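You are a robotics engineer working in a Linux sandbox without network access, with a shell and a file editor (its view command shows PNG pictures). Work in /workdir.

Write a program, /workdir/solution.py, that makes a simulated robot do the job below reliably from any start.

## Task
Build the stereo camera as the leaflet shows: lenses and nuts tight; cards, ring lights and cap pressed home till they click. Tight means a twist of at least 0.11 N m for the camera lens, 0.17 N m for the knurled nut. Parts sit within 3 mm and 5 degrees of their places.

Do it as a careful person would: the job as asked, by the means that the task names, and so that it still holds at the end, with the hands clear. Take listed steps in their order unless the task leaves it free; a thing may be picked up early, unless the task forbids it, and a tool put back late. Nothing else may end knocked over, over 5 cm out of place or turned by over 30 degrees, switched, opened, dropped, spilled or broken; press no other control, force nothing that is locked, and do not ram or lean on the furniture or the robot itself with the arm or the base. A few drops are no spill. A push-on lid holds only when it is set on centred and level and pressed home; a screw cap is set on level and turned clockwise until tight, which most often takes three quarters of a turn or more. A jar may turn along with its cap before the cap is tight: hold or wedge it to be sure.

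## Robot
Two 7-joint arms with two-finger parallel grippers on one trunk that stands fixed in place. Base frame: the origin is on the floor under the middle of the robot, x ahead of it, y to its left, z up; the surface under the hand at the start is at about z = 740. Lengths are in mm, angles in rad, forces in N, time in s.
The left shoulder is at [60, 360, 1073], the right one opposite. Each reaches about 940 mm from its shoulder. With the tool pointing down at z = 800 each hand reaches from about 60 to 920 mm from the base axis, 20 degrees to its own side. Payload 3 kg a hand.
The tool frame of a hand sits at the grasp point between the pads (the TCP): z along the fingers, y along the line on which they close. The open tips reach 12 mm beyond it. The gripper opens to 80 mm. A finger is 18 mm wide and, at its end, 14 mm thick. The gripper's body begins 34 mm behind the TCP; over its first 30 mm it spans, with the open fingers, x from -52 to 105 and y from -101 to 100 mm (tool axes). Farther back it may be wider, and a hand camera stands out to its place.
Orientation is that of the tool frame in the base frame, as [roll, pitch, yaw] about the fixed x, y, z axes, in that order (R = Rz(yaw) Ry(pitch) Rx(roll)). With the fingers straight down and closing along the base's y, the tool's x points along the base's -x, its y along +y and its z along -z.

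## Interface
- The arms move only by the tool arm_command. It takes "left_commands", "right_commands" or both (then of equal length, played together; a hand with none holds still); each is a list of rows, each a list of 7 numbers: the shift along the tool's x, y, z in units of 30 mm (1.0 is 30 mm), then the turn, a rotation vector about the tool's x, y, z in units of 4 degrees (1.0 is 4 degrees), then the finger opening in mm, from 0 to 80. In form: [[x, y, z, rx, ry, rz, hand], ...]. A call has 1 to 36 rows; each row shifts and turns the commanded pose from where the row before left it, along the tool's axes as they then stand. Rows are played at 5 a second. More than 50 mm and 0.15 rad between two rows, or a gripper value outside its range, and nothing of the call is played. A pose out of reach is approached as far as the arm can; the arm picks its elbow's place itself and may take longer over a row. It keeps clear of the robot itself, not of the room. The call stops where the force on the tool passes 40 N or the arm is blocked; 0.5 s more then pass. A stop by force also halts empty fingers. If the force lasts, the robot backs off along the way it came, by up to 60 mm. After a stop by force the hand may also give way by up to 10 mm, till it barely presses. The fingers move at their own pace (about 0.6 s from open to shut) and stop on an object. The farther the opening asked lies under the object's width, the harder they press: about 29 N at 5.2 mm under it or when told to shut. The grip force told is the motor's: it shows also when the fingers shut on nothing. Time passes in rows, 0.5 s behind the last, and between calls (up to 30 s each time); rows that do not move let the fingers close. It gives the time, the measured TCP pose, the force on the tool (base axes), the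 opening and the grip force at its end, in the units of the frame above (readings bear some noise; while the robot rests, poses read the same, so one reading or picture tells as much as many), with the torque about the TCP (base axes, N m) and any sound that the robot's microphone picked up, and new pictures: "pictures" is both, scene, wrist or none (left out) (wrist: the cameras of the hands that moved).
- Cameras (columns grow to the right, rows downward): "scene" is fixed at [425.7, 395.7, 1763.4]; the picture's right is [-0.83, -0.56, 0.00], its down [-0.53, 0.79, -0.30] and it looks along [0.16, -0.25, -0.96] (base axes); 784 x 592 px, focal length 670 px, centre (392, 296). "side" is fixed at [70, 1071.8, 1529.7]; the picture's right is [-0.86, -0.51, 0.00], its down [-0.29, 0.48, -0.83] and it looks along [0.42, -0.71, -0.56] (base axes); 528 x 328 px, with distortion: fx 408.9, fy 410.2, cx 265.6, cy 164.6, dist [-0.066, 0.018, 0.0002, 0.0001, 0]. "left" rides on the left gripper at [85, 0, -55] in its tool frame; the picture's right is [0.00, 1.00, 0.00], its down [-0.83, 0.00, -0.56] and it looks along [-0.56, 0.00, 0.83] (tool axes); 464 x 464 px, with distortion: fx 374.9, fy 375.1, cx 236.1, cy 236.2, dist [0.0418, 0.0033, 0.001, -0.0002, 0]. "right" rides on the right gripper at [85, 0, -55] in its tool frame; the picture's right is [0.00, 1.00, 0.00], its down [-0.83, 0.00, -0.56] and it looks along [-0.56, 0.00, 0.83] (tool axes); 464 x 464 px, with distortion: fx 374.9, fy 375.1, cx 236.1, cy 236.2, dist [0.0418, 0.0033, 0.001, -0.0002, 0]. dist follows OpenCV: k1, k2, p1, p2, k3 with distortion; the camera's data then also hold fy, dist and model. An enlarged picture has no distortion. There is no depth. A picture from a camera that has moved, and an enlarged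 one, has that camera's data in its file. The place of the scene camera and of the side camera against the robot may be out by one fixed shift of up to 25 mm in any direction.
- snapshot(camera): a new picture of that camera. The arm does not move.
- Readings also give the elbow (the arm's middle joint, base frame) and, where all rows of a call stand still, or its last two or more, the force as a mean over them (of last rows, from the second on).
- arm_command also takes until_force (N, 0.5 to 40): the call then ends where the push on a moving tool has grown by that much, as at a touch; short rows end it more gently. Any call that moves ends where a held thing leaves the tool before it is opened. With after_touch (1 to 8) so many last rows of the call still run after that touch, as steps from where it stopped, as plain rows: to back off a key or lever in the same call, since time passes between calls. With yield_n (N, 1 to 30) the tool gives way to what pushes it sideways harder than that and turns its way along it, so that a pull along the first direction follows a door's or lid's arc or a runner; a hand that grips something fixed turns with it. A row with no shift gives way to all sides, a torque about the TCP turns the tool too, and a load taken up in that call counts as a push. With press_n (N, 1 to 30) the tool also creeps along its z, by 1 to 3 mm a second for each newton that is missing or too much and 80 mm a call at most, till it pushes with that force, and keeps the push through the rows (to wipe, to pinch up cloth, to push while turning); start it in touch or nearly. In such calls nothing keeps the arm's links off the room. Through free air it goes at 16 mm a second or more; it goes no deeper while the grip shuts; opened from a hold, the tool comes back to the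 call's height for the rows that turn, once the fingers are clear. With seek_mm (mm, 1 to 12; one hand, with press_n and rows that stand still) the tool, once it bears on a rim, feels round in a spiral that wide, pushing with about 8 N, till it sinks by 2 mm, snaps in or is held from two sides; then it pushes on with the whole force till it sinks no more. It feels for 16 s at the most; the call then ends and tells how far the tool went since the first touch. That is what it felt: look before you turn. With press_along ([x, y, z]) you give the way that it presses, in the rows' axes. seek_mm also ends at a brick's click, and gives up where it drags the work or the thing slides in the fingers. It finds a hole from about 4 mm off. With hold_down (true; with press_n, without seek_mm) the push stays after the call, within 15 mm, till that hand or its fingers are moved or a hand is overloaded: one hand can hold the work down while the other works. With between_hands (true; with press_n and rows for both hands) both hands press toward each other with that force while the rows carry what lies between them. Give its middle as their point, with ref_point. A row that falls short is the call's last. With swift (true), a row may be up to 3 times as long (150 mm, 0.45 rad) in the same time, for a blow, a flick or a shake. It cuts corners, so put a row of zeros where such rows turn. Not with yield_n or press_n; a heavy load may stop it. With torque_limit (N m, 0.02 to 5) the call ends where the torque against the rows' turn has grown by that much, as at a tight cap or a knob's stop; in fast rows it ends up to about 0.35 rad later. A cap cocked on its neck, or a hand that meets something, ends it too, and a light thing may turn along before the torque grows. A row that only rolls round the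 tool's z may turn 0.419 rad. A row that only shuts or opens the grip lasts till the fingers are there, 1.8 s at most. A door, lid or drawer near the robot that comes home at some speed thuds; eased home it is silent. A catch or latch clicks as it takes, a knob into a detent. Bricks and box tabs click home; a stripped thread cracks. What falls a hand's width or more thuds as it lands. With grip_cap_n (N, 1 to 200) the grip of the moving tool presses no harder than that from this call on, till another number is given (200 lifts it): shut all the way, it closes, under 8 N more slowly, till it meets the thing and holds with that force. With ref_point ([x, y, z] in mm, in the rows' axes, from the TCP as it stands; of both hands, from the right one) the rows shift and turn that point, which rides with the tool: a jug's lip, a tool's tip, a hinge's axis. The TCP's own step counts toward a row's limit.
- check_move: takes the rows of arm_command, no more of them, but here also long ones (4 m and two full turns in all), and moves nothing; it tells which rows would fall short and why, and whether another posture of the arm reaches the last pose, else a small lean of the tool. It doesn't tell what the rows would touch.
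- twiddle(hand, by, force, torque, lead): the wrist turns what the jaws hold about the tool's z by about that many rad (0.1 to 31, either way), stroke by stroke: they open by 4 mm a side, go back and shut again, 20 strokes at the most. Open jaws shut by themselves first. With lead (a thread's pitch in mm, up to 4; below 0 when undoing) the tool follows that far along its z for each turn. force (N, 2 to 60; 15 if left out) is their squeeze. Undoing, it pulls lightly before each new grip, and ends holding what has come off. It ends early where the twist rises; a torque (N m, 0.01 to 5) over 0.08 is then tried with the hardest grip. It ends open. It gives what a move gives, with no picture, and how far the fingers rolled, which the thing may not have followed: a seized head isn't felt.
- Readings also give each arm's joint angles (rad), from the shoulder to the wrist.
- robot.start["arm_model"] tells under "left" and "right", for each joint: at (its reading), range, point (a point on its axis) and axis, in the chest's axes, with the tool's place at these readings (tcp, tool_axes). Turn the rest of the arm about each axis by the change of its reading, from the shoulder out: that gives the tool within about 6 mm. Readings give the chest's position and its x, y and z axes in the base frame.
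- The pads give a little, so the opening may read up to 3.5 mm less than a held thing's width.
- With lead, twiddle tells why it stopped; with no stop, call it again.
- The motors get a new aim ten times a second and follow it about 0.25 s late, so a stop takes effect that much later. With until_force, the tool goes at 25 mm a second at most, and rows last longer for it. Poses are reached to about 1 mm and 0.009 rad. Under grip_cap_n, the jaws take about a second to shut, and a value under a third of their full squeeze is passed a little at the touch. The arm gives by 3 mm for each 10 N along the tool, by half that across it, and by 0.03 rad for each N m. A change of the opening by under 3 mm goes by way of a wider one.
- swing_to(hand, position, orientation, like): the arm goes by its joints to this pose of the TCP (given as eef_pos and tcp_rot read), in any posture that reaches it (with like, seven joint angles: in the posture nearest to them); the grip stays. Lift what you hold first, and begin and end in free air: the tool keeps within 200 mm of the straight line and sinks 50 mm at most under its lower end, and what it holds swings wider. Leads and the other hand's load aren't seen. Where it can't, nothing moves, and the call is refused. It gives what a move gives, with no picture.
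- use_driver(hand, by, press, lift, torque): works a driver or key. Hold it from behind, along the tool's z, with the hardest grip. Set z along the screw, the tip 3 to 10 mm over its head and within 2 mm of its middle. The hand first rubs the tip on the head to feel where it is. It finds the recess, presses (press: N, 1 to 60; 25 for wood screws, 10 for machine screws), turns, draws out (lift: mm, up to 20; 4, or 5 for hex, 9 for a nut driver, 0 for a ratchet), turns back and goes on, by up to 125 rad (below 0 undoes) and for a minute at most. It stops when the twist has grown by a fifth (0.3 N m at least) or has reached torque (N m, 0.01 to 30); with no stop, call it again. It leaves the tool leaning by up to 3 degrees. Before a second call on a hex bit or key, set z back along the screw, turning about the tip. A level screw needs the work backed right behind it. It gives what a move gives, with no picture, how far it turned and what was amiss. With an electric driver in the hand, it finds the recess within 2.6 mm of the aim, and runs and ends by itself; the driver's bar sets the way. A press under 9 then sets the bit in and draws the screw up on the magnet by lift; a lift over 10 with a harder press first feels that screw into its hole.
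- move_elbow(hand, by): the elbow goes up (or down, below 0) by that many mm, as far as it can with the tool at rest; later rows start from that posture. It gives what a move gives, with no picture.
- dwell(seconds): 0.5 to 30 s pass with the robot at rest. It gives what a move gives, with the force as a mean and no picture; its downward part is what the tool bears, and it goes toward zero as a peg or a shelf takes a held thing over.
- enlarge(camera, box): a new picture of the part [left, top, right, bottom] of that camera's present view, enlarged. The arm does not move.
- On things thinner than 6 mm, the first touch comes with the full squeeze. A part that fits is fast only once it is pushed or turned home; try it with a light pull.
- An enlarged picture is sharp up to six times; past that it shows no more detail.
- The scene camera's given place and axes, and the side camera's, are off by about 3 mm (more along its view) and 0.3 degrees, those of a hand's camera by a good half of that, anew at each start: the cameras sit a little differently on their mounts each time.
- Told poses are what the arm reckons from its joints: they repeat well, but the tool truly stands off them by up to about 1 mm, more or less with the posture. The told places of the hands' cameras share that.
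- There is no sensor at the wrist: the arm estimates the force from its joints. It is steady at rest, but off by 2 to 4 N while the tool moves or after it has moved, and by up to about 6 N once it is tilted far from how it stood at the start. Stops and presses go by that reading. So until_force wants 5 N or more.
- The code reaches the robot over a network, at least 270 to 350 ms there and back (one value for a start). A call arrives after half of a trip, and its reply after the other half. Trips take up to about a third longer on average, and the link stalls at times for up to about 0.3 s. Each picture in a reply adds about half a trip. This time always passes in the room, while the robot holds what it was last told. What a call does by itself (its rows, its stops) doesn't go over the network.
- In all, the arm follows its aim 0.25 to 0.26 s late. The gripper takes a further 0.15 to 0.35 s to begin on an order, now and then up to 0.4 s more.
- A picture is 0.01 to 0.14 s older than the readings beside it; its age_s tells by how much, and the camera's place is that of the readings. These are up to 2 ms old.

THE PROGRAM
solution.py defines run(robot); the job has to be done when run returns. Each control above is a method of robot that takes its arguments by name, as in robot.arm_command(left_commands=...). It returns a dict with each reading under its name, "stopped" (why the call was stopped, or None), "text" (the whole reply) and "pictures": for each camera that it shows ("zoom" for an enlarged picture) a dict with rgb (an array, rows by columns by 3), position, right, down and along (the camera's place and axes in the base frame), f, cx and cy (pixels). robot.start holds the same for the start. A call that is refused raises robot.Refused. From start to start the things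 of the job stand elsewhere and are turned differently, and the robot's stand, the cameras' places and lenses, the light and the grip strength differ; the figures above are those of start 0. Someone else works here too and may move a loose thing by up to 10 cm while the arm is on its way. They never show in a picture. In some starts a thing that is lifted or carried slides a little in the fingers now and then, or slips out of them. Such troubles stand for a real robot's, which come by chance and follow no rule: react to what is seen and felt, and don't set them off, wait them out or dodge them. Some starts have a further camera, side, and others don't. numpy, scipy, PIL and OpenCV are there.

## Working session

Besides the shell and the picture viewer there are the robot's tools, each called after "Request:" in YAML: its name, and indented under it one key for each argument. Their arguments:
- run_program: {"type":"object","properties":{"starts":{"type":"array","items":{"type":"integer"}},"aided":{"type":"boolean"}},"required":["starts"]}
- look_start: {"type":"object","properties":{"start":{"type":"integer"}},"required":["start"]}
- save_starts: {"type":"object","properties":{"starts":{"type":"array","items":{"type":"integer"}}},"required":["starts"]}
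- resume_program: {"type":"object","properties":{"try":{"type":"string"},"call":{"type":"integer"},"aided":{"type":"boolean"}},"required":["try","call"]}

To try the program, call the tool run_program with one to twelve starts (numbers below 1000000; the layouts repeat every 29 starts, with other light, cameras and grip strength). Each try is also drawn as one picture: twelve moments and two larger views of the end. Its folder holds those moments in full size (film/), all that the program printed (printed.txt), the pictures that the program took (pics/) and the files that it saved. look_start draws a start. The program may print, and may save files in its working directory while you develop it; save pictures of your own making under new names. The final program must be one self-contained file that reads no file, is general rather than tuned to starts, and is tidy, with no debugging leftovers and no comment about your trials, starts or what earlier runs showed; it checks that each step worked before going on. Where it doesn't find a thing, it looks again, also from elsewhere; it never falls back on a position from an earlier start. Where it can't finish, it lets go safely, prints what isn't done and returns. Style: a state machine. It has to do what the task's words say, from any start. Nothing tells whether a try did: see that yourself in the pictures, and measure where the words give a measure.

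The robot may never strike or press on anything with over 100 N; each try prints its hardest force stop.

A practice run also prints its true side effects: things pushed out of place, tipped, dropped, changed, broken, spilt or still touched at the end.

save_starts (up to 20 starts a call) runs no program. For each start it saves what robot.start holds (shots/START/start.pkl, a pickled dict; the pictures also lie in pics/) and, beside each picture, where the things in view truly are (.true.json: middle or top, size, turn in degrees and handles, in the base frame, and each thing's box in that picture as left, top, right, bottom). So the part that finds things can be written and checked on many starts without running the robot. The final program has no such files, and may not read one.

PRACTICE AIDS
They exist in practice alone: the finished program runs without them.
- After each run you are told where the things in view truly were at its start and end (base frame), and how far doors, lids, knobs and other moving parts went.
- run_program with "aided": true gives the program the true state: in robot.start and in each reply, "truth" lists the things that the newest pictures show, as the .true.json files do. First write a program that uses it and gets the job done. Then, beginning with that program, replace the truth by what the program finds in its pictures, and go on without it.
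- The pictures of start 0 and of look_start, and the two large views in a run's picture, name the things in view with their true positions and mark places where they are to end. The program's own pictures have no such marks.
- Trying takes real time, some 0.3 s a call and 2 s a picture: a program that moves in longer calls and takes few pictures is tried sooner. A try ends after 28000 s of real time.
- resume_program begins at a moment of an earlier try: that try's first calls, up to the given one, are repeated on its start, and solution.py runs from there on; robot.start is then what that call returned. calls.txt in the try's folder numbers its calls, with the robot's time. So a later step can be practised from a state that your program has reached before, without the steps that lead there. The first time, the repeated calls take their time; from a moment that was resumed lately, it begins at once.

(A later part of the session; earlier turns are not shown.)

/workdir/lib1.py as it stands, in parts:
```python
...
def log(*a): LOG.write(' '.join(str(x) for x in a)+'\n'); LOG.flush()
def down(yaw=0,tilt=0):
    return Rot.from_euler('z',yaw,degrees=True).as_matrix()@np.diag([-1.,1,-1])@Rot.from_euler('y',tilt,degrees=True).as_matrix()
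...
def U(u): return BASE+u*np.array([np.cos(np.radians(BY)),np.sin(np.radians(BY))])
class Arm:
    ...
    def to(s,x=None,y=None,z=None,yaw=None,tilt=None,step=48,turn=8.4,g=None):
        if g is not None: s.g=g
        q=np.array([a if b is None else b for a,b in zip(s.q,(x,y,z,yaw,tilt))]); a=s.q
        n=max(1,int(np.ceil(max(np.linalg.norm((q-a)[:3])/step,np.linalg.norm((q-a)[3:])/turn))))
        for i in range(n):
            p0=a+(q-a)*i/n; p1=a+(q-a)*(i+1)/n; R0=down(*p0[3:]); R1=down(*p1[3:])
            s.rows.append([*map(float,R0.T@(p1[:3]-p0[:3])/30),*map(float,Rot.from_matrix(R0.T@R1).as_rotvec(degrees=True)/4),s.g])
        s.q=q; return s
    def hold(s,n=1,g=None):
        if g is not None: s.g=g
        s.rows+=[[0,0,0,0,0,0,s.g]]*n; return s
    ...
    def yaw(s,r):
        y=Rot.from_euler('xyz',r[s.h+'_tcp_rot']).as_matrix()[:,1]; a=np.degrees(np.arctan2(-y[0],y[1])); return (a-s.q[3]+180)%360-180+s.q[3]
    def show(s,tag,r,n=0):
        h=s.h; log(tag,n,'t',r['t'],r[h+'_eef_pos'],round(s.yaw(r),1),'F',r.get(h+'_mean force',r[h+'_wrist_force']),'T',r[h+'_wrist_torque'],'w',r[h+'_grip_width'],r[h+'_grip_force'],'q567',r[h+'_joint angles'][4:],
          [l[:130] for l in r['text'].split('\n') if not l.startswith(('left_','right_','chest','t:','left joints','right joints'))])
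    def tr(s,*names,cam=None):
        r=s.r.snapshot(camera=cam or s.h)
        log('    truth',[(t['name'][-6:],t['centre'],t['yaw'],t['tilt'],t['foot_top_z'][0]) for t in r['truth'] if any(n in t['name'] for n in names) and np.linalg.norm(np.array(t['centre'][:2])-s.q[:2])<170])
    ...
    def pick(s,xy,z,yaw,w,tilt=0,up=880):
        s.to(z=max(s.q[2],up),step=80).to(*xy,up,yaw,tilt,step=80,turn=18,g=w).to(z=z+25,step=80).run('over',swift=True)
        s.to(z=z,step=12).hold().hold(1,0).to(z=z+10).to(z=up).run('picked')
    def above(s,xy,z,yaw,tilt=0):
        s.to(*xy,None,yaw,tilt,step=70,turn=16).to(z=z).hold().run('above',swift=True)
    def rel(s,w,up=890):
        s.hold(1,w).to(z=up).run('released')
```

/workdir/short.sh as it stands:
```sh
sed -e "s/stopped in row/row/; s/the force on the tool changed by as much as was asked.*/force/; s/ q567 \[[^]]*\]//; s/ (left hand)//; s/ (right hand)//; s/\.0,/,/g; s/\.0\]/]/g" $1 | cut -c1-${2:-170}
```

View /workdir/runs/011_start29/film.png

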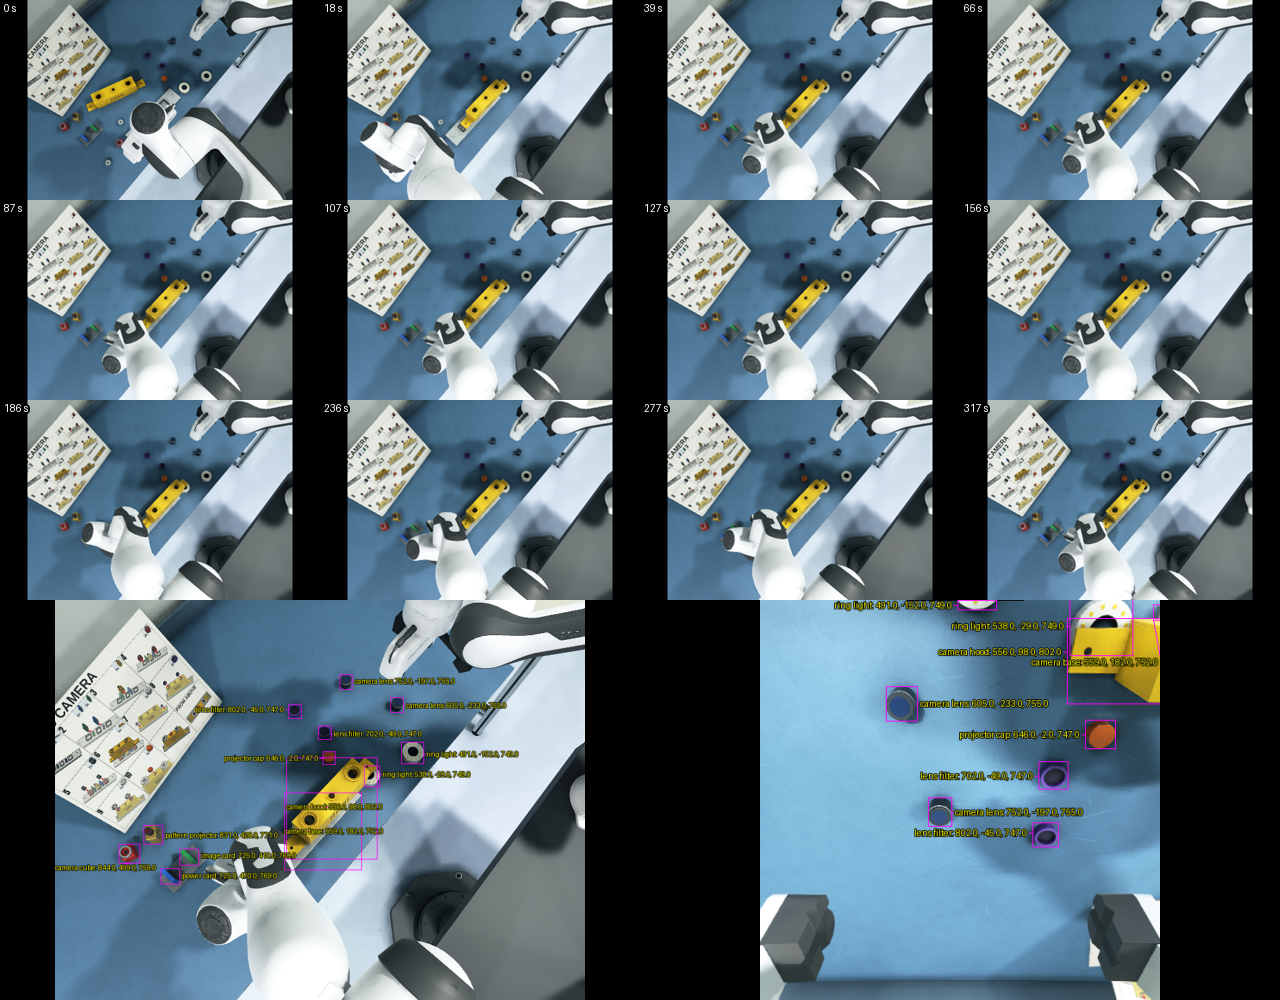

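```bash
cd /workdir && cat > exp2.py <<'EOF'
def where(A,name,xy):
    r=A.r.snapshot(camera=A.h)
    c=[t for t in r['truth'] if name in t['name']]
    t=min(c,key=lambda t:np.linalg.norm(np.array(t['centre'][:2])-xy)); return np.array(t['centre'][:2],float)
def pick2(A,name,xy,z,yaw,w,tilt=0,up=880):
    A.to(z=max(A.q[2],up),step=80).to(*xy,up+10,yaw,0,step=80,turn=18,g=w).run('look',swift=True)
    p=where(A,name,np.array(xy)); A.pick(p,z,yaw,w,tilt,up)
def short(A,r,*names):
    h=A.h
    log('   ',r['t'],'yaw',round(A.yaw(r),1),'z',r[h+'_eef_pos'][2],'Tz',r[h+'_wrist_torque'][2],'F',r[h+'_wrist_force'],'w',r[h+'_grip_width'],r[h+'_grip_force'],
      [(t['name'][-4:],t['centre'],t['yaw']) for t in r.get('truth',[]) if any(n in t['name'] for n in names) and np.linalg.norm(np.array(t['centre'][:2])-A.q[:2])<(170 if 'base' in t['name'] else 20)],[l for l in r['text'].split('\n') if 'heard' in l or 'stopped' in l])
def quiet(A,*names,**kw):
    rows,A.rows=A.rows,[]
    r=A.r.arm_command(**{A.h+'_commands':rows},pictures='wrist',**kw); short(A,r,*names); return r
def tighten(A,hi,wopen,names,caps=(5,10,16,200),n=7,step=8):
    for cap in caps:
        log('cap',cap)
        A.hold(1,wopen).to(yaw=hi).hold().run('back')
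        A.hold(1,0).hold(3); quiet(A,*names,grip_cap_n=cap)
        for i in range(n):
            A.to(yaw=A.q[3]-step,turn=4).hold(); quiet(A,*names)
    A.hold(1,wopen); quiet(A,*names)
def run(robot):
    v={494:0,464:1,481:2,557:3,542:4,493:5}[int(robot.start['left_eef_pos'][0])]
    L=Arm(robot,'left'); R=Arm(robot,'right')
    if v in (5,1):
        pick2(L,'cube',(592,382),765,59,46); L.above(U(75),792,BY-90); L.to(z=770,step=3).run('touch',until_force=6); L.rel(46); L.to(450,500,1000).run()
        pick2(R,'camera lens',(605,-233),766,0,46); R.above(U(75),826,170); R.to(z=805,step=3).run('touch',until_force=6)
        names=('camera lens','base')
        for i in range(6):
            R.to(yaw=-70,turn=20,z=R.q[2]-.3); quiet(R,*names,grip_cap_n=4 if i>2 else 200)
            R.hold(1,38).to(yaw=170,turn=23).hold().hold(1,0).hold(2).run('back',grip_cap_n=4 if i>1 else 200)
        if v==5: tighten(R,90,38,names,caps=(4,8,14,200,200))
        else:
            R.hold(1,38).to(yaw=60,turn=23).hold().run('back',grip_cap_n=200)
            for tq in (.11,.15,.2,.3,.45,.7):
                r=robot.twiddle(hand='right',by=.6,force=15,torque=tq,lead=.75); R.show('twiddle %g'%tq,r); log(r['text'][-400:]); R.tr(*names)
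        return
    pick2(L,'hood',(774,221),804,67,72,up=905); L.above(U(0),836,BY); L.to(z=810,step=4).run('touch',until_force=8); L.rel(72,900)
    if v==3:
        L.to(450,500,1000).run()
        pick2(R,'filter',(702,-49),756,0,50); R.above(U(-75),860,0); R.to(z=835,step=3).run('touch',until_force=6); R.rel(50); R.tr('filter','hood')
        pick2(R,'light',(491,-152),753,0,70); R.above(U(-75),870,0); robot.enlarge(camera='right',box=[126,200,346,420]); R.to(z=830,step=3).run('touch',until_force=6); R.tr('light')
        for i in range(9):
            r=R.to(z=R.q[2]-1.5).hold(2).run('step')
            if r['right_mean force'][2]>30: break
        R.rel(70,900); R.tr('light','hood','filter')
        pick2(R,'cap',(646,-2),754,0,46); R.above(U(0),865,0); robot.enlarge(camera='right',box=[126,200,346,420]); R.to(z=830,step=3).run('touch',until_force=6); R.tr('cap')
        for i in range(9):
            r=R.to(z=R.q[2]-1.5).hold(2).run('step')
            if r['right_mean force'][2]>30: break
        R.rel(46,900); R.tr('cap','hood'); return
    tilt=-27; mid=BY-180; names=('nut','base')
    pick2(L,'nut',(572,481),755,-90,40,tilt)
    L.above(U(141)+[.5,0],800,mid+40,tilt)
    L.to(z=770,step=3).run('touch',until_force=6); L.tr('nut')
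    L.to(yaw=mid-40).run('turn',press_n=4); L.tr('nut')
    z0=L.q[2]
    if v==0:
        for k in range(10):
            for i in range(3):
                L.hold(1,32).to(yaw=mid+40,z=max(L.q[2]-0.22,z0-6),turn=21).hold(1,23).to(yaw=mid-40,turn=21).hold()
            quiet(L,*names,swift=True)
        tighten(L,mid+30,32,names,caps=(4,8,14,200,200)); return
    for i in range(2):
        L.hold(1,32).to(yaw=mid+40,turn=21).hold(1,0).to(yaw=mid-40,turn=21).hold()
    quiet(L,*names,swift=True)
    L.hold(1,31).to(yaw=mid,z=z0-4).hold(); quiet(L,*names)
    c=L.q[:2].copy(); e=down(mid)[:2,0]; y=down(mid)[:2,1]; c=c+e*2
    half=7
    for k in range(12):
        side=3+((1.0,1.6)[k%2] if v==2 else (0.6,2.2)[k%2]); log('side',side)
        for i in range(3):
            n=(8,16)[v==4]
            L.to(*(c+e*half+y*side),step=99).to(*(c-e*half+y*side),step=n).hold().to(*(c-e*half-y*side),step=99).to(*(c+e*half-y*side),step=n).hold()
            if i==0: quiet(L,*names)
        quiet(L,*names)
    L.to(*(c-2*e),z0-6).hold(); quiet(L,*names)
    tighten(L,mid+30,32,names,caps=(8,14,200))
EOF
cat lib1.py exp2.py > solution.py; python3 -c "import ast;ast.parse(open('solution.py').read())"
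```

```text
(no output)
```

Request:
run_program:
  starts: [0,29,58,87,116,145]
  aided: true

```text
start 0: the program ran to its end; ended at 219 s after 72 calls; force stops 0; side effects: none; picture: runs/012_start0/film.png
truly, at the start (base frame, mm): camera base middle [559.0, 181.0, 752.0], turned 89.0 degrees; camera cube middle [592.0, 382.0, 759.0], turned 149.0 degrees; camera cube middle [844.0, 499.0, 759.0], turned -112.0 degrees; pattern projector middle [831.0, 428.0, 771.0], turned -128.0 degrees; camera hood middle [774.0, 221.0, 782.0], turned -113.0 degrees; lens filter middle [802.0, -45.0, 747.0], turned -93.0 degrees; lens filter middle [702.0, -49.0, 747.0], turned 156.0 degrees; image card middle [725.0, 410.0, 769.0], turned -90.0 degrees; power card middle [725.0, 470.0, 769.0], turned -90.0 degrees; camera lens middle [605.0, -233.0, 755.0], turned -65.0 degrees; camera lens middle [752.0, -197.0, 755.0], turned 3.0 degrees; knurled nut middle [572.0, 481.0, 748.0], turned 138.0 degrees; ring light middle [538.0, -28.0, 749.0], turned -76.0 degrees; knurled nut middle [659.0, 308.0, 748.0], turned -15.0 degrees; ring light middle [491.0, -152.0, 749.0], turned -33.0 degrees; projector cap middle [646.0, -2.0, 747.0], turned 78.0 degrees
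truly, at the end (base frame, mm): camera base middle [559.0, 184.0, 752.0], turned 88.0 degrees; camera cube middle [592.0, 382.0, 759.0], turned 149.0 degrees; camera cube middle [844.0, 499.0, 759.0], turned -112.0 degrees; pattern projector middle [831.0, 428.0, 771.0], turned -128.0 degrees; camera hood middle [559.0, 185.0, 794.0], turned -92.0 degrees; lens filter middle [802.0, -45.0, 747.0], turned -93.0 degrees; lens filter middle [702.0, -49.0, 747.0], turned 156.0 degrees; image card middle [725.0, 410.0, 769.0], turned -90.0 degrees; power card middle [725.0, 470.0, 769.0], turned -90.0 degrees; camera lens middle [605.0, -233.0, 755.0], turned -65.0 degrees; camera lens middle [752.0, -197.0, 755.0], turned 3.0 degrees; knurled nut middle [562.0, 324.0, 765.0], turned 127.0 degrees; ring light middle [538.0, -28.0, 749.0], turned -76.0 degrees; knurled nut middle [659.0, 308.0, 748.0], turned -15.0 degrees; ring light middle [491.0, -152.0, 749.0], turned -33.0 degrees; projector cap middle [646.0, -2.0, 747.0], turned 78.0 degrees

start 29: the program ran to its end; ended at 166 s after 39 calls; force stops 0; side effects: none; picture: runs/012_start29/film.png
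truly, at the start (base frame, mm): camera base middle [559.0, 181.0, 752.0], turned 89.0 degrees; camera cube middle [592.0, 382.0, 759.0], turned 149.0 degrees; camera cube middle [844.0, 499.0, 759.0], turned -112.0 degrees; pattern projector middle [831.0, 428.0, 771.0], turned -128.0 degrees; camera hood middle [774.0, 221.0, 782.0], turned -113.0 degrees; lens filter middle [802.0, -45.0, 747.0], turned -93.0 degrees; lens filter middle [702.0, -49.0, 747.0], turned 156.0 degrees; image card middle [725.0, 410.0, 769.0], turned -90.0 degrees; power card middle [725.0, 470.0, 769.0], turned -90.0 degrees; camera lens middle [605.0, -233.0, 755.0], turned -65.0 degrees; camera lens middle [752.0, -197.0, 755.0], turned 3.0 degrees; knurled nut middle [572.0, 481.0, 748.0], turned 138.0 degrees; ring light middle [538.0, -28.0, 749.0], turned -76.0 degrees; knurled nut middle [659.0, 308.0, 748.0], turned -15.0 degrees; ring light middle [491.0, -152.0, 749.0], turned -33.0 degrees; projector cap middle [646.0, -2.0, 747.0], turned 78.0 degrees
truly, at the end (base frame, mm): camera base middle [559.0, 181.0, 752.0], turned 89.0 degrees; camera cube middle [561.0, 256.0, 771.0], turned 87.0 degrees; camera cube middle [844.0, 499.0, 759.0], turned -112.0 degrees; pattern projector middle [831.0, 428.0, 771.0], turned -128.0 degrees; camera hood middle [774.0, 221.0, 782.0], turned -113.0 degrees; lens filter middle [802.0, -45.0, 747.0], turned -93.0 degrees; lens filter middle [702.0, -49.0, 747.0], turned 156.0 degrees; image card middle [725.0, 410.0, 769.0], turned -90.0 degrees; power card middle [725.0, 470.0, 769.0], turned -90.0 degrees; camera lens middle [561.0, 256.0, 801.0], turned 103.0 degrees; camera lens middle [752.0, -197.0, 755.0], turned 3.0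 degrees; knurled nut middle [572.0, 481.0, 748.0], turned 138.0 degrees; ring light middle [538.0, -28.0, 749.0], turned -76.0 degrees; knurled nut middle [659.0, 308.0, 748.0], turned -15.0 degrees; ring light middle [491.0, -152.0, 749.0], turned -33.0 degrees; projector cap middle [646.0, -2.0, 747.0], turned 78.0 degrees

start 58: the program ran to its end; ended at 180 s after 71 calls; force stops 0; side effects: sc hood is still touched; picture: runs/012_start58/film.png
truly, at the start (base frame, mm): camera base middle [559.0, 181.0, 752.0], turned 89.0 degrees; camera cube middle [592.0, 382.0, 759.0], turned 149.0 degrees; camera cube middle [844.0, 499.0, 759.0], turned -112.0 degrees; pattern projector middle [831.0, 428.0, 771.0], turned -128.0 degrees; camera hood middle [774.0, 222.0, 782.0], turned -113.0 degrees; lens filter middle [802.0, -45.0, 747.0], turned -93.0 degrees; lens filter middle [702.0, -49.0, 747.0], turned 156.0 degrees; image card middle [725.0, 410.0, 769.0], turned -90.0 degrees; power card middle [725.0, 470.0, 769.0], turned -90.0 degrees; camera lens middle [605.0, -233.0, 755.0], turned -65.0 degrees; camera lens middle [752.0, -197.0, 755.0], turned 3.0 degrees; knurled nut middle [572.0, 481.0, 748.0], turned 138.0 degrees; ring light middle [538.0, -28.0, 749.0], turned -76.0 degrees; knurled nut middle [658.0, 309.0, 748.0], turned -15.0 degrees; ring light middle [491.0, -152.0, 749.0], turned -33.0 degrees; projector cap middle [646.0, -2.0, 747.0], turned 78.0 degrees
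truly, at the end (base frame, mm): camera base middle [559.0, 185.0, 752.0], turned 89.0 degrees; camera cube middle [592.0, 382.0, 759.0], turned 149.0 degrees; camera cube middle [844.0, 499.0, 759.0], turned -112.0 degrees; pattern projector middle [831.0, 428.0, 771.0], turned -128.0 degrees; camera hood middle [560.0, 184.0, 794.0], turned -91.0 degrees; lens filter middle [802.0, -45.0, 747.0], turned -93.0 degrees; lens filter middle [702.0, -49.0, 747.0], turned 156.0 degrees; image card middle [725.0, 410.0, 769.0], turned -90.0 degrees; power card middle [725.0, 470.0, 769.0], turned -90.0 degrees; camera lens middle [605.0, -233.0, 755.0], turned -65.0 degrees; camera lens middle [752.0, -197.0, 755.0], turned 3.0 degrees; knurled nut middle [562.0, 324.0, 771.0], turned -80.0 degrees; ring light middle [538.0, -28.0, 749.0], turned -76.0 degrees; knurled nut middle [658.0, 309.0, 748.0], turned -15.0 degrees; ring light middle [491.0, -152.0, 749.0], turned -33.0 degrees; projector cap middle [646.0, -2.0, 747.0], turned 78.0 degrees

start 87: the program ran to its end; ended at 87 s after 54 calls; force stops 0; side effects: none; picture: runs/012_start87/film.png
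truly, at the start (base frame, mm): camera base middle [559.0, 181.0, 752.0], turned 89.0 degrees; camera cube middle [592.0, 382.0, 759.0], turned 149.0 degrees; camera cube middle [844.0, 499.0, 759.0], turned -112.0 degrees; pattern projector middle [831.0, 428.0, 771.0], turned -128.0 degrees; camera hood middle [774.0, 221.0, 782.0], turned -113.0 degrees; lens filter middle [802.0, -45.0, 747.0], turned -93.0 degrees; lens filter middle [702.0, -49.0, 747.0], turned 156.0 degrees; image card middle [725.0, 410.0, 769.0], turned -90.0 degrees; power card middle [725.0, 470.0, 769.0], turned -90.0 degrees; camera lens middle [605.0, -233.0, 755.0], turned -65.0 degrees; camera lens middle [752.0, -197.0, 755.0], turned 3.0 degrees; knurled nut middle [572.0, 481.0, 748.0], turned 138.0 degrees; ring light middle [538.0, -28.0, 749.0], turned -76.0 degrees; knurled nut middle [659.0, 308.0, 748.0], turned -15.0 degrees; ring light middle [491.0, -152.0, 749.0], turned -33.0 degrees; projector cap middle [646.0, -2.0, 747.0], turned 78.0 degrees
truly, at the end (base frame, mm): camera base middle [560.0, 181.0, 752.0], turned 89.0 degrees; camera cube middle [592.0, 382.0, 759.0], turned 149.0 degrees; camera cube middle [844.0, 499.0, 759.0], turned -112.0 degrees; pattern projector middle [831.0, 428.0, 771.0], turned -128.0 degrees; camera hood middle [560.0, 182.0, 794.0], turned -91.0 degrees; lens filter middle [802.0, -45.0, 747.0], turned -93.0 degrees; lens filter middle [557.0, 106.0, 837.0], turned 156.0 degrees; image card middle [725.0, 410.0, 769.0], turned -90.0 degrees; power card middle [725.0, 470.0, 769.0], turned -90.0 degrees; camera lens middle [605.0, -233.0, 755.0], turned -65.0 degrees; camera lens middle [752.0, -197.0, 755.0], turned 3.0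 degrees; knurled nut middle [572.0, 481.0, 748.0], turned 138.0 degrees; ring light middle [538.0, -28.0, 749.0], turned -76.0 degrees; knurled nut middle [659.0, 308.0, 748.0], turned -15.0 degrees; ring light middle [558.0, 107.0, 839.0], turned -33.0 degrees; projector cap middle [560.0, 182.0, 838.0], turned 78.0 degrees

start 116: the program ran to its end; ended at 160 s after 71 calls; force stops 0; side effects: sc hood is still touched; picture: runs/012_start116/film.png
truly, at the start (base frame, mm): camera base middle [559.0, 181.0, 752.0], turned 89.0 degrees; camera cube middle [592.0, 382.0, 759.0], turned 149.0 degrees; camera cube middle [844.0, 499.0, 759.0], turned -112.0 degrees; pattern projector middle [831.0, 428.0, 771.0], turned -128.0 degrees; camera hood middle [774.0, 221.0, 782.0], turned -113.0 degrees; lens filter middle [802.0, -45.0, 747.0], turned -93.0 degrees; lens filter middle [702.0, -49.0, 747.0], turned 156.0 degrees; image card middle [725.0, 410.0, 769.0], turned -90.0 degrees; power card middle [725.0, 470.0, 769.0], turned -90.0 degrees; camera lens middle [605.0, -233.0, 755.0], turned -65.0 degrees; camera lens middle [752.0, -197.0, 755.0], turned 3.0 degrees; knurled nut middle [572.0, 481.0, 748.0], turned 138.0 degrees; ring light middle [538.0, -28.0, 749.0], turned -76.0 degrees; knurled nut middle [659.0, 308.0, 748.0], turned -15.0 degrees; ring light middle [491.0, -152.0, 749.0], turned -33.0 degrees; projector cap middle [646.0, -2.0, 747.0], turned 78.0 degrees
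truly, at the end (base frame, mm): camera base middle [559.0, 185.0, 752.0], turned 89.0 degrees; camera cube middle [592.0, 382.0, 759.0], turned 149.0 degrees; camera cube middle [844.0, 499.0, 759.0], turned -112.0 degrees; pattern projector middle [831.0, 428.0, 771.0], turned -128.0 degrees; camera hood middle [560.0, 184.0, 794.0], turned -91.0 degrees; lens filter middle [802.0, -45.0, 747.0], turned -93.0 degrees; lens filter middle [702.0, -49.0, 747.0], turned 156.0 degrees; image card middle [725.0, 410.0, 769.0], turned -90.0 degrees; power card middle [725.0, 470.0, 769.0], turned -90.0 degrees; camera lens middle [605.0, -233.0, 755.0], turned -65.0 degrees; camera lens middle [752.0, -197.0, 755.0], turned 3.0 degrees; knurled nut middle [562.0, 325.0, 771.0], turned -157.0 degrees; ring light middle [538.0, -28.0, 749.0], turned -76.0 degrees; knurled nut middle [659.0, 308.0, 748.0], turned -15.0 degrees; ring light middle [491.0, -152.0, 749.0], turned -33.0 degrees; projector cap middle [646.0, -2.0, 747.0], turned 78.0 degrees

start 145: the program ran to its end; ended at 171 s after 72 calls; force stops 0; side effects: none; picture: runs/012_start145/film.png
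truly, at the start (base frame, mm): camera base middle [559.0, 181.0, 752.0], turned 89.0 degrees; camera cube middle [592.0, 382.0, 759.0], turned 149.0 degrees; camera cube middle [844.0, 499.0, 759.0], turned -112.0 degrees; pattern projector middle [831.0, 428.0, 771.0], turned -128.0 degrees; camera hood middle [774.0, 221.0, 782.0], turned -113.0 degrees; lens filter middle [802.0, -45.0, 747.0], turned -93.0 degrees; lens filter middle [702.0, -49.0, 747.0], turned 156.0 degrees; image card middle [725.0, 410.0, 769.0], turned -90.0 degrees; power card middle [725.0, 470.0, 769.0], turned -90.0 degrees; camera lens middle [605.0, -233.0, 755.0], turned -65.0 degrees; camera lens middle [752.0, -197.0, 755.0], turned 3.0 degrees; knurled nut middle [572.0, 481.0, 748.0], turned 138.0 degrees; ring light middle [538.0, -28.0, 749.0], turned -76.0 degrees; knurled nut middle [659.0, 308.0, 748.0], turned -15.0 degrees; ring light middle [491.0, -152.0, 749.0], turned -33.0 degrees; projector cap middle [646.0, -2.0, 747.0], turned 78.0 degrees
truly, at the end (base frame, mm): camera base middle [559.0, 181.0, 752.0], turned 88.0 degrees; camera cube middle [561.0, 256.0, 771.0], turned 87.0 degrees; camera cube middle [844.0, 499.0, 759.0], turned -112.0 degrees; pattern projector middle [831.0, 428.0, 771.0], turned -128.0 degrees; camera hood middle [774.0, 221.0, 782.0], turned -113.0 degrees; lens filter middle [802.0, -45.0, 747.0], turned -93.0 degrees; lens filter middle [702.0, -49.0, 747.0], turned 156.0 degrees; image card middle [725.0, 410.0, 769.0], turned -90.0 degrees; power card middle [725.0, 470.0, 769.0], turned -90.0 degrees; camera lens middle [561.0, 256.0, 801.0], turned 103.0 degrees; camera lens middle [752.0, -197.0, 755.0], turned 3.0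 degrees; knurled nut middle [572.0, 481.0, 748.0], turned 138.0 degrees; ring light middle [538.0, -28.0, 749.0], turned -76.0 degrees; knurled nut middle [659.0, 308.0, 748.0], turned -15.0 degrees; ring light middle [491.0, -152.0, 749.0], turned -33.0 degrees; projector cap middle [646.0, -2.0, 747.0], turned 78.0 degrees
```

```bash
cd /workdir; for s in 145; do echo == $s; sh short.sh runs/012_start$s/log.txt 400 | grep -v '^back' | sed -e "s/('base', \[559, 181, 752\], /b(/; s/('lens', \[561, 256, /l(/; s/F \[[^]]*\]//" | tail -52 | cut -c1-120; done; echo == 29;  sh short.sh runs/012_start29/log.txt 420 | grep -A6 twiddle | grep -v '^right\|^chest\|^left\|^--' | sed -e "s/('a base', \[559, 181, 752\], /b(/;" | cut -c1-330
```

```text
== 145
    33.8 yaw -69.7 z 813.7 Tz -0.09  w 29.2 26.0 [b(89.0), l(803], -135.0)] []
    42.5 yaw -70.3 z 813.5 Tz -0.17  w 28.9 26.3 [b(89.0), l(802], -15.0)] []
    51.4 yaw -70.1 z 813.7 Tz -0.08  w 29.0 25.9 [b(89.0), l(801], 105.0)] []
    60.8 yaw -70.2 z 813.5 Tz -0.03  w 29.5 2.2 [b(89.0), ('lens', [561, 257, 801], -126.0)] []
    70.2 yaw -70.1 z 814.3 Tz -0.09  w 29.8 5.3 [b(89.0), l(801], 108.0)] []
    79.6 yaw -69.9 z 813.9 Tz -0.18  w 29.8 4.2 [b(89.0), l(801], 103.0)] []
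cap 4
    91.7 yaw 90.1 z 813.4 Tz -0.04  w 29.5 4.3 [b(89.0), l(801], 104.0)] []
    93.3 yaw 82.3 z 813.5 Tz 0.15  w 29.8 5.0 [b(89.0), l(801], 103.0)] []
    94.8 yaw 74.0 z 813.4 Tz -0.08  w 29.6 4.5 [b(89.0), l(801], 103.0)] []
    96.4 yaw 66.1 z 813.4 Tz -0.09  w 29.5 4.7 [b(89.0), l(801], 103.0)] []
    97.9 yaw 58.2 z 813.4 Tz 0.08  w 29.8 5.3 [b(89.0), l(801], 103.0)] []
    99.5 yaw 50.0 z 813.3 Tz -0.22  w 29.5 4.9 [b(89.0), l(801], 103.0)] []
    101.1 yaw 41.9 z 813.3 Tz -0.1  w 29.6 4.7 [b(89.0), l(801], 103.0)] []
    102.6 yaw 34.3 z 813.3 Tz -0.15  w 29.8 5.7 [b(89.0), l(801], 103.0)] []
cap 8
    108.2 yaw 89.8 z 814.2 Tz -0.17  w 29.3 7.6 [b(89.0), l(801], 104.0)] []
    109.8 yaw 82.1 z 814.2 Tz 0.01  w 29.6 8.5 [b(89.0), l(801], 103.0)] []
    111.4 yaw 74.0 z 814.1 Tz -0.09  w 29.5 7.9 [b(89.0), l(801], 103.0)] []
    113.0 yaw 66.3 z 814.1 Tz 0.03  w 29.4 7.5 [b(89.0), l(801], 103.0)] []
    114.5 yaw 58.2 z 814.1 Tz 0.11  w 29.6 8.2 [b(89.0), l(801], 103.0)] []
    116.2 yaw 49.9 z 814.1 Tz -0.1  w 29.4 8.2 [b(89.0), l(801], 103.0)] []
    117.7 yaw 42.1 z 814.1 Tz -0.03  w 29.5 7.7 [b(89.0), l(801], 103.0)] []
    119.3 yaw 34.1 z 814.1 Tz -0.01  w 29.6 8.0 [b(89.0), l(801], 103.0)] []
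cap 14
    124.8 yaw 89.8 z 813.9 Tz -0.05  w 29.2 11.3 [b(89.0), l(801], 103.0)] []
    126.4 yaw 82.3 z 813.9 Tz 0.13  w 29.5 13.0 [b(89.0), l(801], 103.0)] []
    127.9 yaw 74.1 z 813.8 Tz -0.06  w 29.3 12.3 [b(89.0), l(801], 103.0)] []
    130.0 yaw 66.2 z 813.8 Tz 0.13  w 29.2 12.7 [b(89.0), l(801], 103.0)] []
    131.6 yaw 58.4 z 813.8 Tz 0.11  w 29.4 13.7 [b(89.0), l(801], 103.0)] []
    133.1 yaw 50.4 z 813.8 Tz -0.12  w 29.2 13.6 [b(89.0), l(801], 103.0)] []
    134.7 yaw 42.5 z 813.8 Tz 0.13  w 29.2 13.8 [b(89.0), l(801], 103.0)] []
    136.3 yaw 34.4 z 813.8 Tz 0.05  w 29.4 14.3 [b(89.0), l(801], 103.0)] []
cap 200
    141.8 yaw 89.8 z 814.0 Tz -0.09  w 28.9 26.1 [b(89.0), l(801], 103.0)] []
    143.4 yaw 82.7 z 814.1 Tz 0.22  w 29.2 26.0 [b(89.0), l(801], 103.0)] []
    145.0 yaw 74.3 z 814.1 Tz -0.08  w 29.0 25.6 [b(89.0), l(801], 103.0)] []
    146.6 yaw 66.7 z 814.1 Tz 0.4  w 28.9 26.0 [b(89.0), l(801], 103.0)] []
    148.1 yaw 58.5 z 814.0 Tz 0.19  w 29.2 26.3 [b(89.0), l(801], 103.0)] []
    149.7 yaw 50.5 z 814.0 Tz -0.04  w 29.0 25.4 [b(89.0), l(801], 103.0)] []
    151.2 yaw 42.9 z 814.0 Tz 0.35  w 28.9 26.1 [b(89.0), l(801], 103.0)] []
    152.8 yaw 34.7 z 814.0 Tz 0.18  w 29.2 26.3 [b(89.0), l(801], 103.0)] []
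cap 200
    158.0 yaw 90.1 z 814.0 Tz -0.18  w 28.9 26.0 [b(89.0), l(801], 103.0)] []
    159.5 yaw 82.6 z 814.1 Tz 0.32  w 29.2 26.1 [b(89.0), l(801], 103.0)] []
    161.1 yaw 74.2 z 814.1 Tz 0.19  w 29.0 26.3 [b(89.0), l(801], 103.0)] []
    162.7 yaw 66.8 z 814.1 Tz 0.32  w 28.9 25.9 [b(89.0), l(801], 103.0)] []
    164.3 yaw 58.4 z 814.1 Tz 0.35  w 29.2 26.1 [b(89.0), l(801], 103.0)] []
    165.8 yaw 50.3 z 814.1 Tz 0.06  w 29.0 26.2 [b(89.0), l(801], 103.0)] []
    167.4 yaw 42.8 z 814.1 Tz 0.3  w 29.0 26.1 [b(89.0), l(801], 103.0)] []
    168.9 yaw 34.6 z 814.1 Tz 0.23  w 29.2 25.4 [b(88.0), l(801], 103.0)] []
    170.5 yaw 34.1 z 814.1 Tz -0.2  w 38.2 0.1 [b(88.0), l(801], 103.0)] []
== 29
twiddle 0.11 0 t 102.4 [561.9, 257, 813.4] 46.2 F [0.87, -0.51, 1.6] T [0.18, 0.15, -0.02] w 46.2 0.0 ['fingers rolled: 0.14', 'strokes: 2', 'stopped: the twist at the wrist rose to the torque asked for']
7, -0.51, 1.6]
twiddle 0.15 0 t 117.4 [562.1, 256.9, 813.5] 38.7 F [-0.82, -0.98, -1.5] T [0.06, -0.07, -0.17] w 45.6 0.0 ['fingers rolled: 0.035', 'strokes: 2', 'stopped: the twist at the wrist rose to the torque asked for']
 -0.98, -1.5]
twiddle 0.2 0 t 132.5 [562.2, 256.7, 813.4] 19.4 F [0.56, -0.12, -1.03] T [-0.02, -0.11, -0.04] w 45.3 0.1 ['fingers rolled: 0.175', 'strokes: 2', 'stopped: the twist at the wrist rose to the torque asked for']
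.12, -1.03]
twiddle 0.3 0 t 141.1 [562.2, 256.2, 813.5] -15.2 F [-1.1, -1.31, 0.51] T [0.11, -0.2, -0.08] w 45.3 0.1 ['fingers rolled: 0.593', 'strokes: 1']
twiddle 0.45 0 t 149.6 [561.8, 256, 813.6] -49.4 F [0.22, 0.19, -1] T [-0.02, 0.06, -0.02] w 45.3 0.0 ['fingers rolled: 0.593', 'strokes: 1']

twiddle 0.7 0 t 165.0 [562.1, 255.7, 813.7] -22.6 F [0.75, -0.82, -0.26] T [0.03, 0.03, -0.04] w 45.3 0.1 ['fingers rolled: 0.593', 'strokes: 1']
```

```bash
cd /workdir && for s in 0; do echo == $s; sh short.sh runs/012_start$s/log.txt 400 | grep -v '^back' | sed -e "s/('base', /b(/; s/(' nut', /n(/; s/F \[[^]]*\]//" | tail -58 | cut -c1-130; done; echo == 87; sh short.sh runs/012_start87/log.txt 300 | tail -34 | sed -e 's/ T \[[^]]*\]//' | cut -c1-200
```

```text
== 0
turn 10 t 30.4 [562.4, 322.5, 777.8] -131.5  T [0.35, -0.19, -0.13] w 23.7 29.2 []
    truth [('ed nut', [562, 322, 771], 95, 0, 763.0), ('ed nut', [659, 308, 748], -15, 0, 740.0)]
    41.3 yaw -131.7 z 776.0 Tz -0.08  w 24.6 8.2 [b([559, 183, 752], 89.0), n([561, 323, 770], -137.0)] []
    51.1 yaw -131.6 z 776.3 Tz -0.08  w 24.2 6.7 [b([559, 183, 752], 89.0), n([562, 323, 770], 4.0)] []
    61.0 yaw -131.4 z 776.1 Tz -0.03  w 24.6 9.1 [b([559, 183, 752], 89.0), n([562, 323, 769], 134.0)] []
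    70.5 yaw -131.7 z 776.4 Tz -0.19  w 24.2 6.8 [b([559, 183, 752], 89.0), n([562, 323, 768], -86.0)] []
    80.9 yaw -131.5 z 775.9 Tz -0.03  w 24.6 8.7 [b([559, 183, 752], 89.0), n([561, 323, 768], 43.0)] []
    90.7 yaw -131.8 z 776.5 Tz -0.14  w 24.2 7.0 [b([559, 183, 752], 89.0), n([562, 323, 767], -177.0)] []
    100.6 yaw -131.3 z 776.9 Tz 0.03  w 24.6 9.0 [b([559, 183, 752], 89.0), n([562, 323, 766], -45.0)] []
    110.2 yaw -131.4 z 776.4 Tz -0.22  w 24.2 7.2 [b([559, 184, 752], 89.0), n([562, 324, 766], 94.0)] []
    120.3 yaw -131.7 z 776.9 Tz -0.03  w 24.6 8.4 [b([559, 183, 752], 89.0), n([562, 323, 765], -136.0)] []
    130.0 yaw -131.6 z 776.5 Tz -0.09  w 24.4 7.5 [b([559, 184, 752], 88.0), n([563, 324, 765], 148.0)] []
cap 4
    136.1 yaw -61.2 z 776.4 Tz 0.07  w 24.8 3.1 [b([558, 184, 752], 89.0), n([562, 324, 765], 149.0)] []
    138.5 yaw -69.4 z 776.3 Tz -0.16  w 24.6 2.3 [b([558, 184, 752], 89.0), n([562, 324, 765], 149.0)] []
    140.7 yaw -77.3 z 775.8 Tz -0.07  w 24.2 2.5 [b([558, 184, 752], 89.0), n([562, 324, 765], 149.0)] []
    142.3 yaw -85.2 z 775.7 Tz -0.02  w 24.6 4.4 [b([559, 184, 752], 89.0), n([562, 324, 765], 149.0)] []
    143.9 yaw -93.3 z 775.7 Tz -0.1  w 24.8 4.7 [b([558, 184, 752], 89.0), n([562, 324, 765], 149.0)] []
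    145.6 yaw -101.4 z 776.0 Tz -0.1  w 24.6 2.9 [b([558, 184, 752], 89.0), n([562, 324, 765], 149.0)] []
    147.2 yaw -109.1 z 776.1 Tz 0.04  w 24.4 3.1 [b([559, 184, 752], 89.0), n([562, 324, 765], 149.0)] []
    148.8 yaw -117.1 z 776.1 Tz -0.03  w 24.6 4.6 [b([559, 184, 752], 89.0), n([562, 324, 765], 148.0)] []
cap 8
    154.4 yaw -61.1 z 776.3 Tz -0.07  w 24.8 6.5 [b([558, 184, 752], 89.0), n([562, 324, 765], 149.0)] []
    156.2 yaw -69.3 z 776.2 Tz -0.07  w 24.6 5.9 [b([558, 184, 752], 89.0), n([562, 324, 765], 149.0)] []
    158.3 yaw -77.1 z 776.2 Tz -0.2  w 23.9 7.7 [b([558, 184, 752], 89.0), n([562, 324, 765], 149.0)] []
    160.0 yaw -85.3 z 776.2 Tz -0.15  w 24.6 9.5 [b([559, 184, 752], 89.0), n([562, 324, 765], 148.0)] []
    161.6 yaw -93.2 z 776.4 Tz 0.04  w 24.6 9.3 [b([559, 184, 752], 89.0), n([562, 324, 765], 148.0)] []
    163.2 yaw -101.0 z 776.5 Tz 0.14  w 24.4 8.7 [b([558, 184, 752], 89.0), n([562, 324, 765], 148.0)] []
    164.7 yaw -109.3 z 776.4 Tz 0.1  w 24.2 8.5 [b([559, 184, 752], 88.0), n([562, 324, 765], 148.0)] []
    166.4 yaw -117.3 z 776.5 Tz -0.06  w 24.6 8.8 [b([559, 184, 752], 88.0), n([563, 324, 765], 148.0)] []
cap 14
    171.9 yaw -61.2 z 776.4 Tz 0.09  w 24.6 13.9 [b([559, 184, 752], 89.0), n([562, 324, 765], 148.0)] []
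    173.5 yaw -69.1 z 776.3 Tz 0.13  w 24.4 13.6 [b([559, 184, 752], 89.0), n([562, 324, 765], 148.0)] []
    175.1 yaw -77.2 z 776.2 Tz 0.03  w 23.9 12.0 [b([558, 184, 752], 89.0), n([562, 324, 765], 148.0)] []
    176.8 yaw -85.2 z 776.2 Tz 0.02  w 24.4 13.5 [b([558, 184, 752], 89.0), n([562, 324, 765], 147.0)] []
    178.4 yaw -93.1 z 776.2 Tz 0.12  w 24.6 13.5 [b([558, 184, 752], 89.0), n([562, 324, 765], 147.0)] []
    180.0 yaw -100.8 z 776.4 Tz -0.15  w 24.4 13.2 [b([558, 184, 752], 89.0), n([562, 324, 765], 147.0)] []
    181.7 yaw -109.0 z 776.1 Tz -0.13  w 23.9 12.7 [b([559, 184, 752], 89.0), n([562, 324, 765], 147.0)] []
    183.2 yaw -117.1 z 776.4 Tz 0.12  w 24.4 13.0 [b([559, 184, 752], 88.0), n([563, 324, 765], 146.0)] []
cap 200
    188.8 yaw -61.1 z 776.2 Tz 0.03  w 24.2 29.2 [b([559, 184, 752], 89.0), n([562, 324, 765], 146.0)] []
    190.4 yaw -69.0 z 776.2 Tz -0.16  w 24.2 29.2 [b([559, 184, 752], 89.0), n([562, 324, 765], 143.0)] []
    192.0 yaw -77.2 z 776.1 Tz -0.25  w 23.7 28.7 [b([559, 184, 752], 89.0), n([562, 324, 765], 143.0)] []
    193.7 yaw -84.7 z 776.3 Tz 0.2  w 23.7 28.7 [b([559, 184, 752], 89.0), n([562, 324, 765], 140.0)] []
    195.3 yaw -92.6 z 776.3 Tz 0.13  w 23.7 29.4 [b([559, 184, 752], 89.0), n([562, 324, 765], 134.0)] []
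    196.8 yaw -100.6 z 776.0 Tz 0.12  w 23.7 28.4 [b([559, 184, 752], 88.0), n([562, 324, 765], 129.0)] []
    198.5 yaw -108.8 z 776.1 Tz 0.07  w 24.2 29.4 [b([559, 184, 752], 88.0), n([563, 324, 765], 128.0)] []
    200.1 yaw -116.8 z 776.1 Tz -0.1  w 24.2 28.7 [b([559, 184, 752], 88.0), n([563, 324, 765], 128.0)] []
cap 200
    205.4 yaw -61.0 z 776.1 Tz 0.14  w 23.7 28.7 [b([558, 184, 752], 89.0), n([562, 324, 765], 128.0)] []
    207.0 yaw -68.5 z 776.1 Tz 0.27  w 23.7 29.1 [b([558, 184, 752], 89.0), n([562, 324, 765], 128.0)] []
    208.6 yaw -76.8 z 776.1 Tz 0.11  w 23.9 29.1 [b([559, 184, 752], 89.0), n([562, 324, 765], 128.0)] []
    210.2 yaw -84.9 z 776.1 Tz 0.0  w 24.2 28.9 [b([559, 184, 752], 88.0), n([562, 324, 765], 128.0)] []
    211.8 yaw -93.2 z 776.1 Tz -0.25  w 23.7 29.0 [b([559, 184, 752], 89.0), n([562, 324, 765], 128.0)] []
    213.5 yaw -100.6 z 776.1 Tz 0.19  w 23.7 29.2 [b([559, 184, 752], 88.0), n([562, 324, 765], 128.0)] []
    215.1 yaw -108.8 z 776.2 Tz 0.05  w 24.2 29.4 [b([559, 184, 752], 88.0), n([562, 324, 765], 127.0)] []
    216.7 yaw -116.9 z 776.2 Tz -0.15  w 24.2 29.0 [b([559, 184, 752], 88.0), n([562, 324, 765], 127.0)] []
    218.4 yaw -117.1 z 776.2 Tz -0.26  w 32.2 0.1 [b([559, 184, 752], 88.0), n([562, 324, 765], 127.0)] []
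== 87
look 5 t 30.8 [490.9, -150.8, 890.3] 0.0 F [0.1, 0, 0.2] w 70.1 0.0 []
over 4 t 32.9 [491.6, -152, 778.7] -0.0 F [-0.8, -1.7, 2.1] w 70.1 0.1 []
picked 9 t 36.1 [492, -151.8, 880.2] -0.1 F [-1.5, -1.1, -0.3] w 53.4 25.7 []
above 6 t 38.1 [557.7, 106.1, 870.2] -0.0 F [-1, -1.2, -0.8] w 53.4 25.8 []
touch 14 t 41.7 [558, 106.7, 843.4] -0.0 F [0.2, -1, 1] w 53.4 26.1 ['heard: snap', "row 12: force
    truth [(' light', [538, -28, 749], -76, 0, 740.0), (' light', [557, 107, 839], -33, 0, 830.0)]
step 3 t 43.6 [558, 106.8, 843.4] -0.0 F [-0.47, -1.51, 3.15] w 53.4 25.8 []
step 3 t 45.0 [558, 106.8, 843.4] -0.0 F [-1.22, -2.29, 6.41] w 53.4 25.7 []
step 3 t 46.4 [558.1, 106.8, 843.4] -0.0 F [-2.38, -3.2, 8.94] w 53.4 26.2 []
step 3 t 47.8 [558.1, 106.8, 843.4] -0.0 F [-3.24, -4.19, 10.62] w 53.4 25.8 []
step 3 t 49.2 [558.2, 106.9, 843.4] 0.0 F [-4.34, -5.47, 14.9] w 53.4 26.3 []
step 3 t 50.7 [558.2, 106.9, 843.4] 0.0 F [-5.04, -6.14, 16.59] w 53.4 25.9 []
step 3 t 52.1 [558.3, 106.9, 843.3] 0.0 F [-4.3, -4.98, 19.32] w 53.4 26.0 []
step 3 t 53.5 [558.4, 107, 843.3] -0.0 F [-5.5, -5.96, 21.24] w 53.4 25.9 []
step 3 t 54.9 [558.7, 107, 842.8] 0.1 F [-7.84, -7.04, 24.64] w 53.5 26.6 []
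released 3 t 57.4 [558.3, 105.7, 900.6] 0.0 F [-0.8, -1.1, -1.3] w 70.4 0.1 []
    truth [('a hood', [559, 182, 794], -91, 0, 752.0), ('filter', [557, 106, 837], 156, 0, 830.0), (' light', [538, -28, 749], -76, 0, 740.0), (' light', [558, 107, 839], -33, 0, 830.0)]
look 3 t 59.7 [646.6, -1.7, 890.3] 0.1 F [-1.4, -1.4, 0.3] w 46.4 0.0 []
over 4 t 62.0 [646.7, -1.9, 779.6] 0.1 F [0.8, -0.6, -0.2] w 46.4 0.1 []
picked 9 t 65.2 [646.9, -1.5, 880.3] 0.1 F [-2, 0, -1.5] w 29.0 26.4 []
above 5 t 67.0 [559.1, 181.4, 865.4] 0.1 F [-0.5, 0.6, 0.4] w 29.0 25.6 []
touch 12 t 70.2 [560.1, 181.8, 845.5] 0.1 F [-0.4, -1.5, 1.5] w 29.0 26.3 ["row 10: force
    truth [('or cap', [559, 182, 839], 78, 0, 831.0)]
step 3 t 72.0 [560.1, 181.6, 845.4] 0.1 F [-1.3, -1.43, 3.08] w 29.0 26.1 []
step 3 t 73.4 [560.2, 181.8, 845.4] 0.1 F [-2.42, -1.53, 5.15] w 29.0 26.2 []
step 3 t 74.9 [560.1, 181.7, 845.3] 0.1 F [-1.72, 0.82, 6.65] w 29.0 25.9 []
step 3 t 76.3 [560.2, 181.6, 845.2] 0.1 F [-2.45, -0.59, 9.85] w 29.0 26.4 []
step 3 t 77.7 [559.7, 181.5, 844.2] 0.1 F [-3.32, -1.16, 10.88] w 29.0 25.5 ['heard: snap']
step 3 t 79.1 [560, 181.7, 844.1] 0.1 F [-4.9, -4.66, 14.85] w 29.0 26.0 []
step 3 t 80.5 [560, 181.7, 844.1] 0.1 F [-4.46, -4.03, 16.42] w 29.0 26.1 []
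step 3 t 81.9 [560.1, 181.8, 844] 0.1 F [-5.47, -6.04, 19.47] w 29.0 26.0 []
step 3 t 83.3 [560.5, 182, 843.4] 0.1 F [-5.68, -5.37, 19.04] w 29.2 25.6 []
released 3 t 85.9 [560.3, 180.8, 898.8] 0.1 F [-0.8, -1.6, 0.4] w 46.1 0.0 []
    truth [('a hood', [560, 182, 794], -91, 0, 752.0), ('or cap', [560, 182, 838], 78, 0, 830.0)]
```

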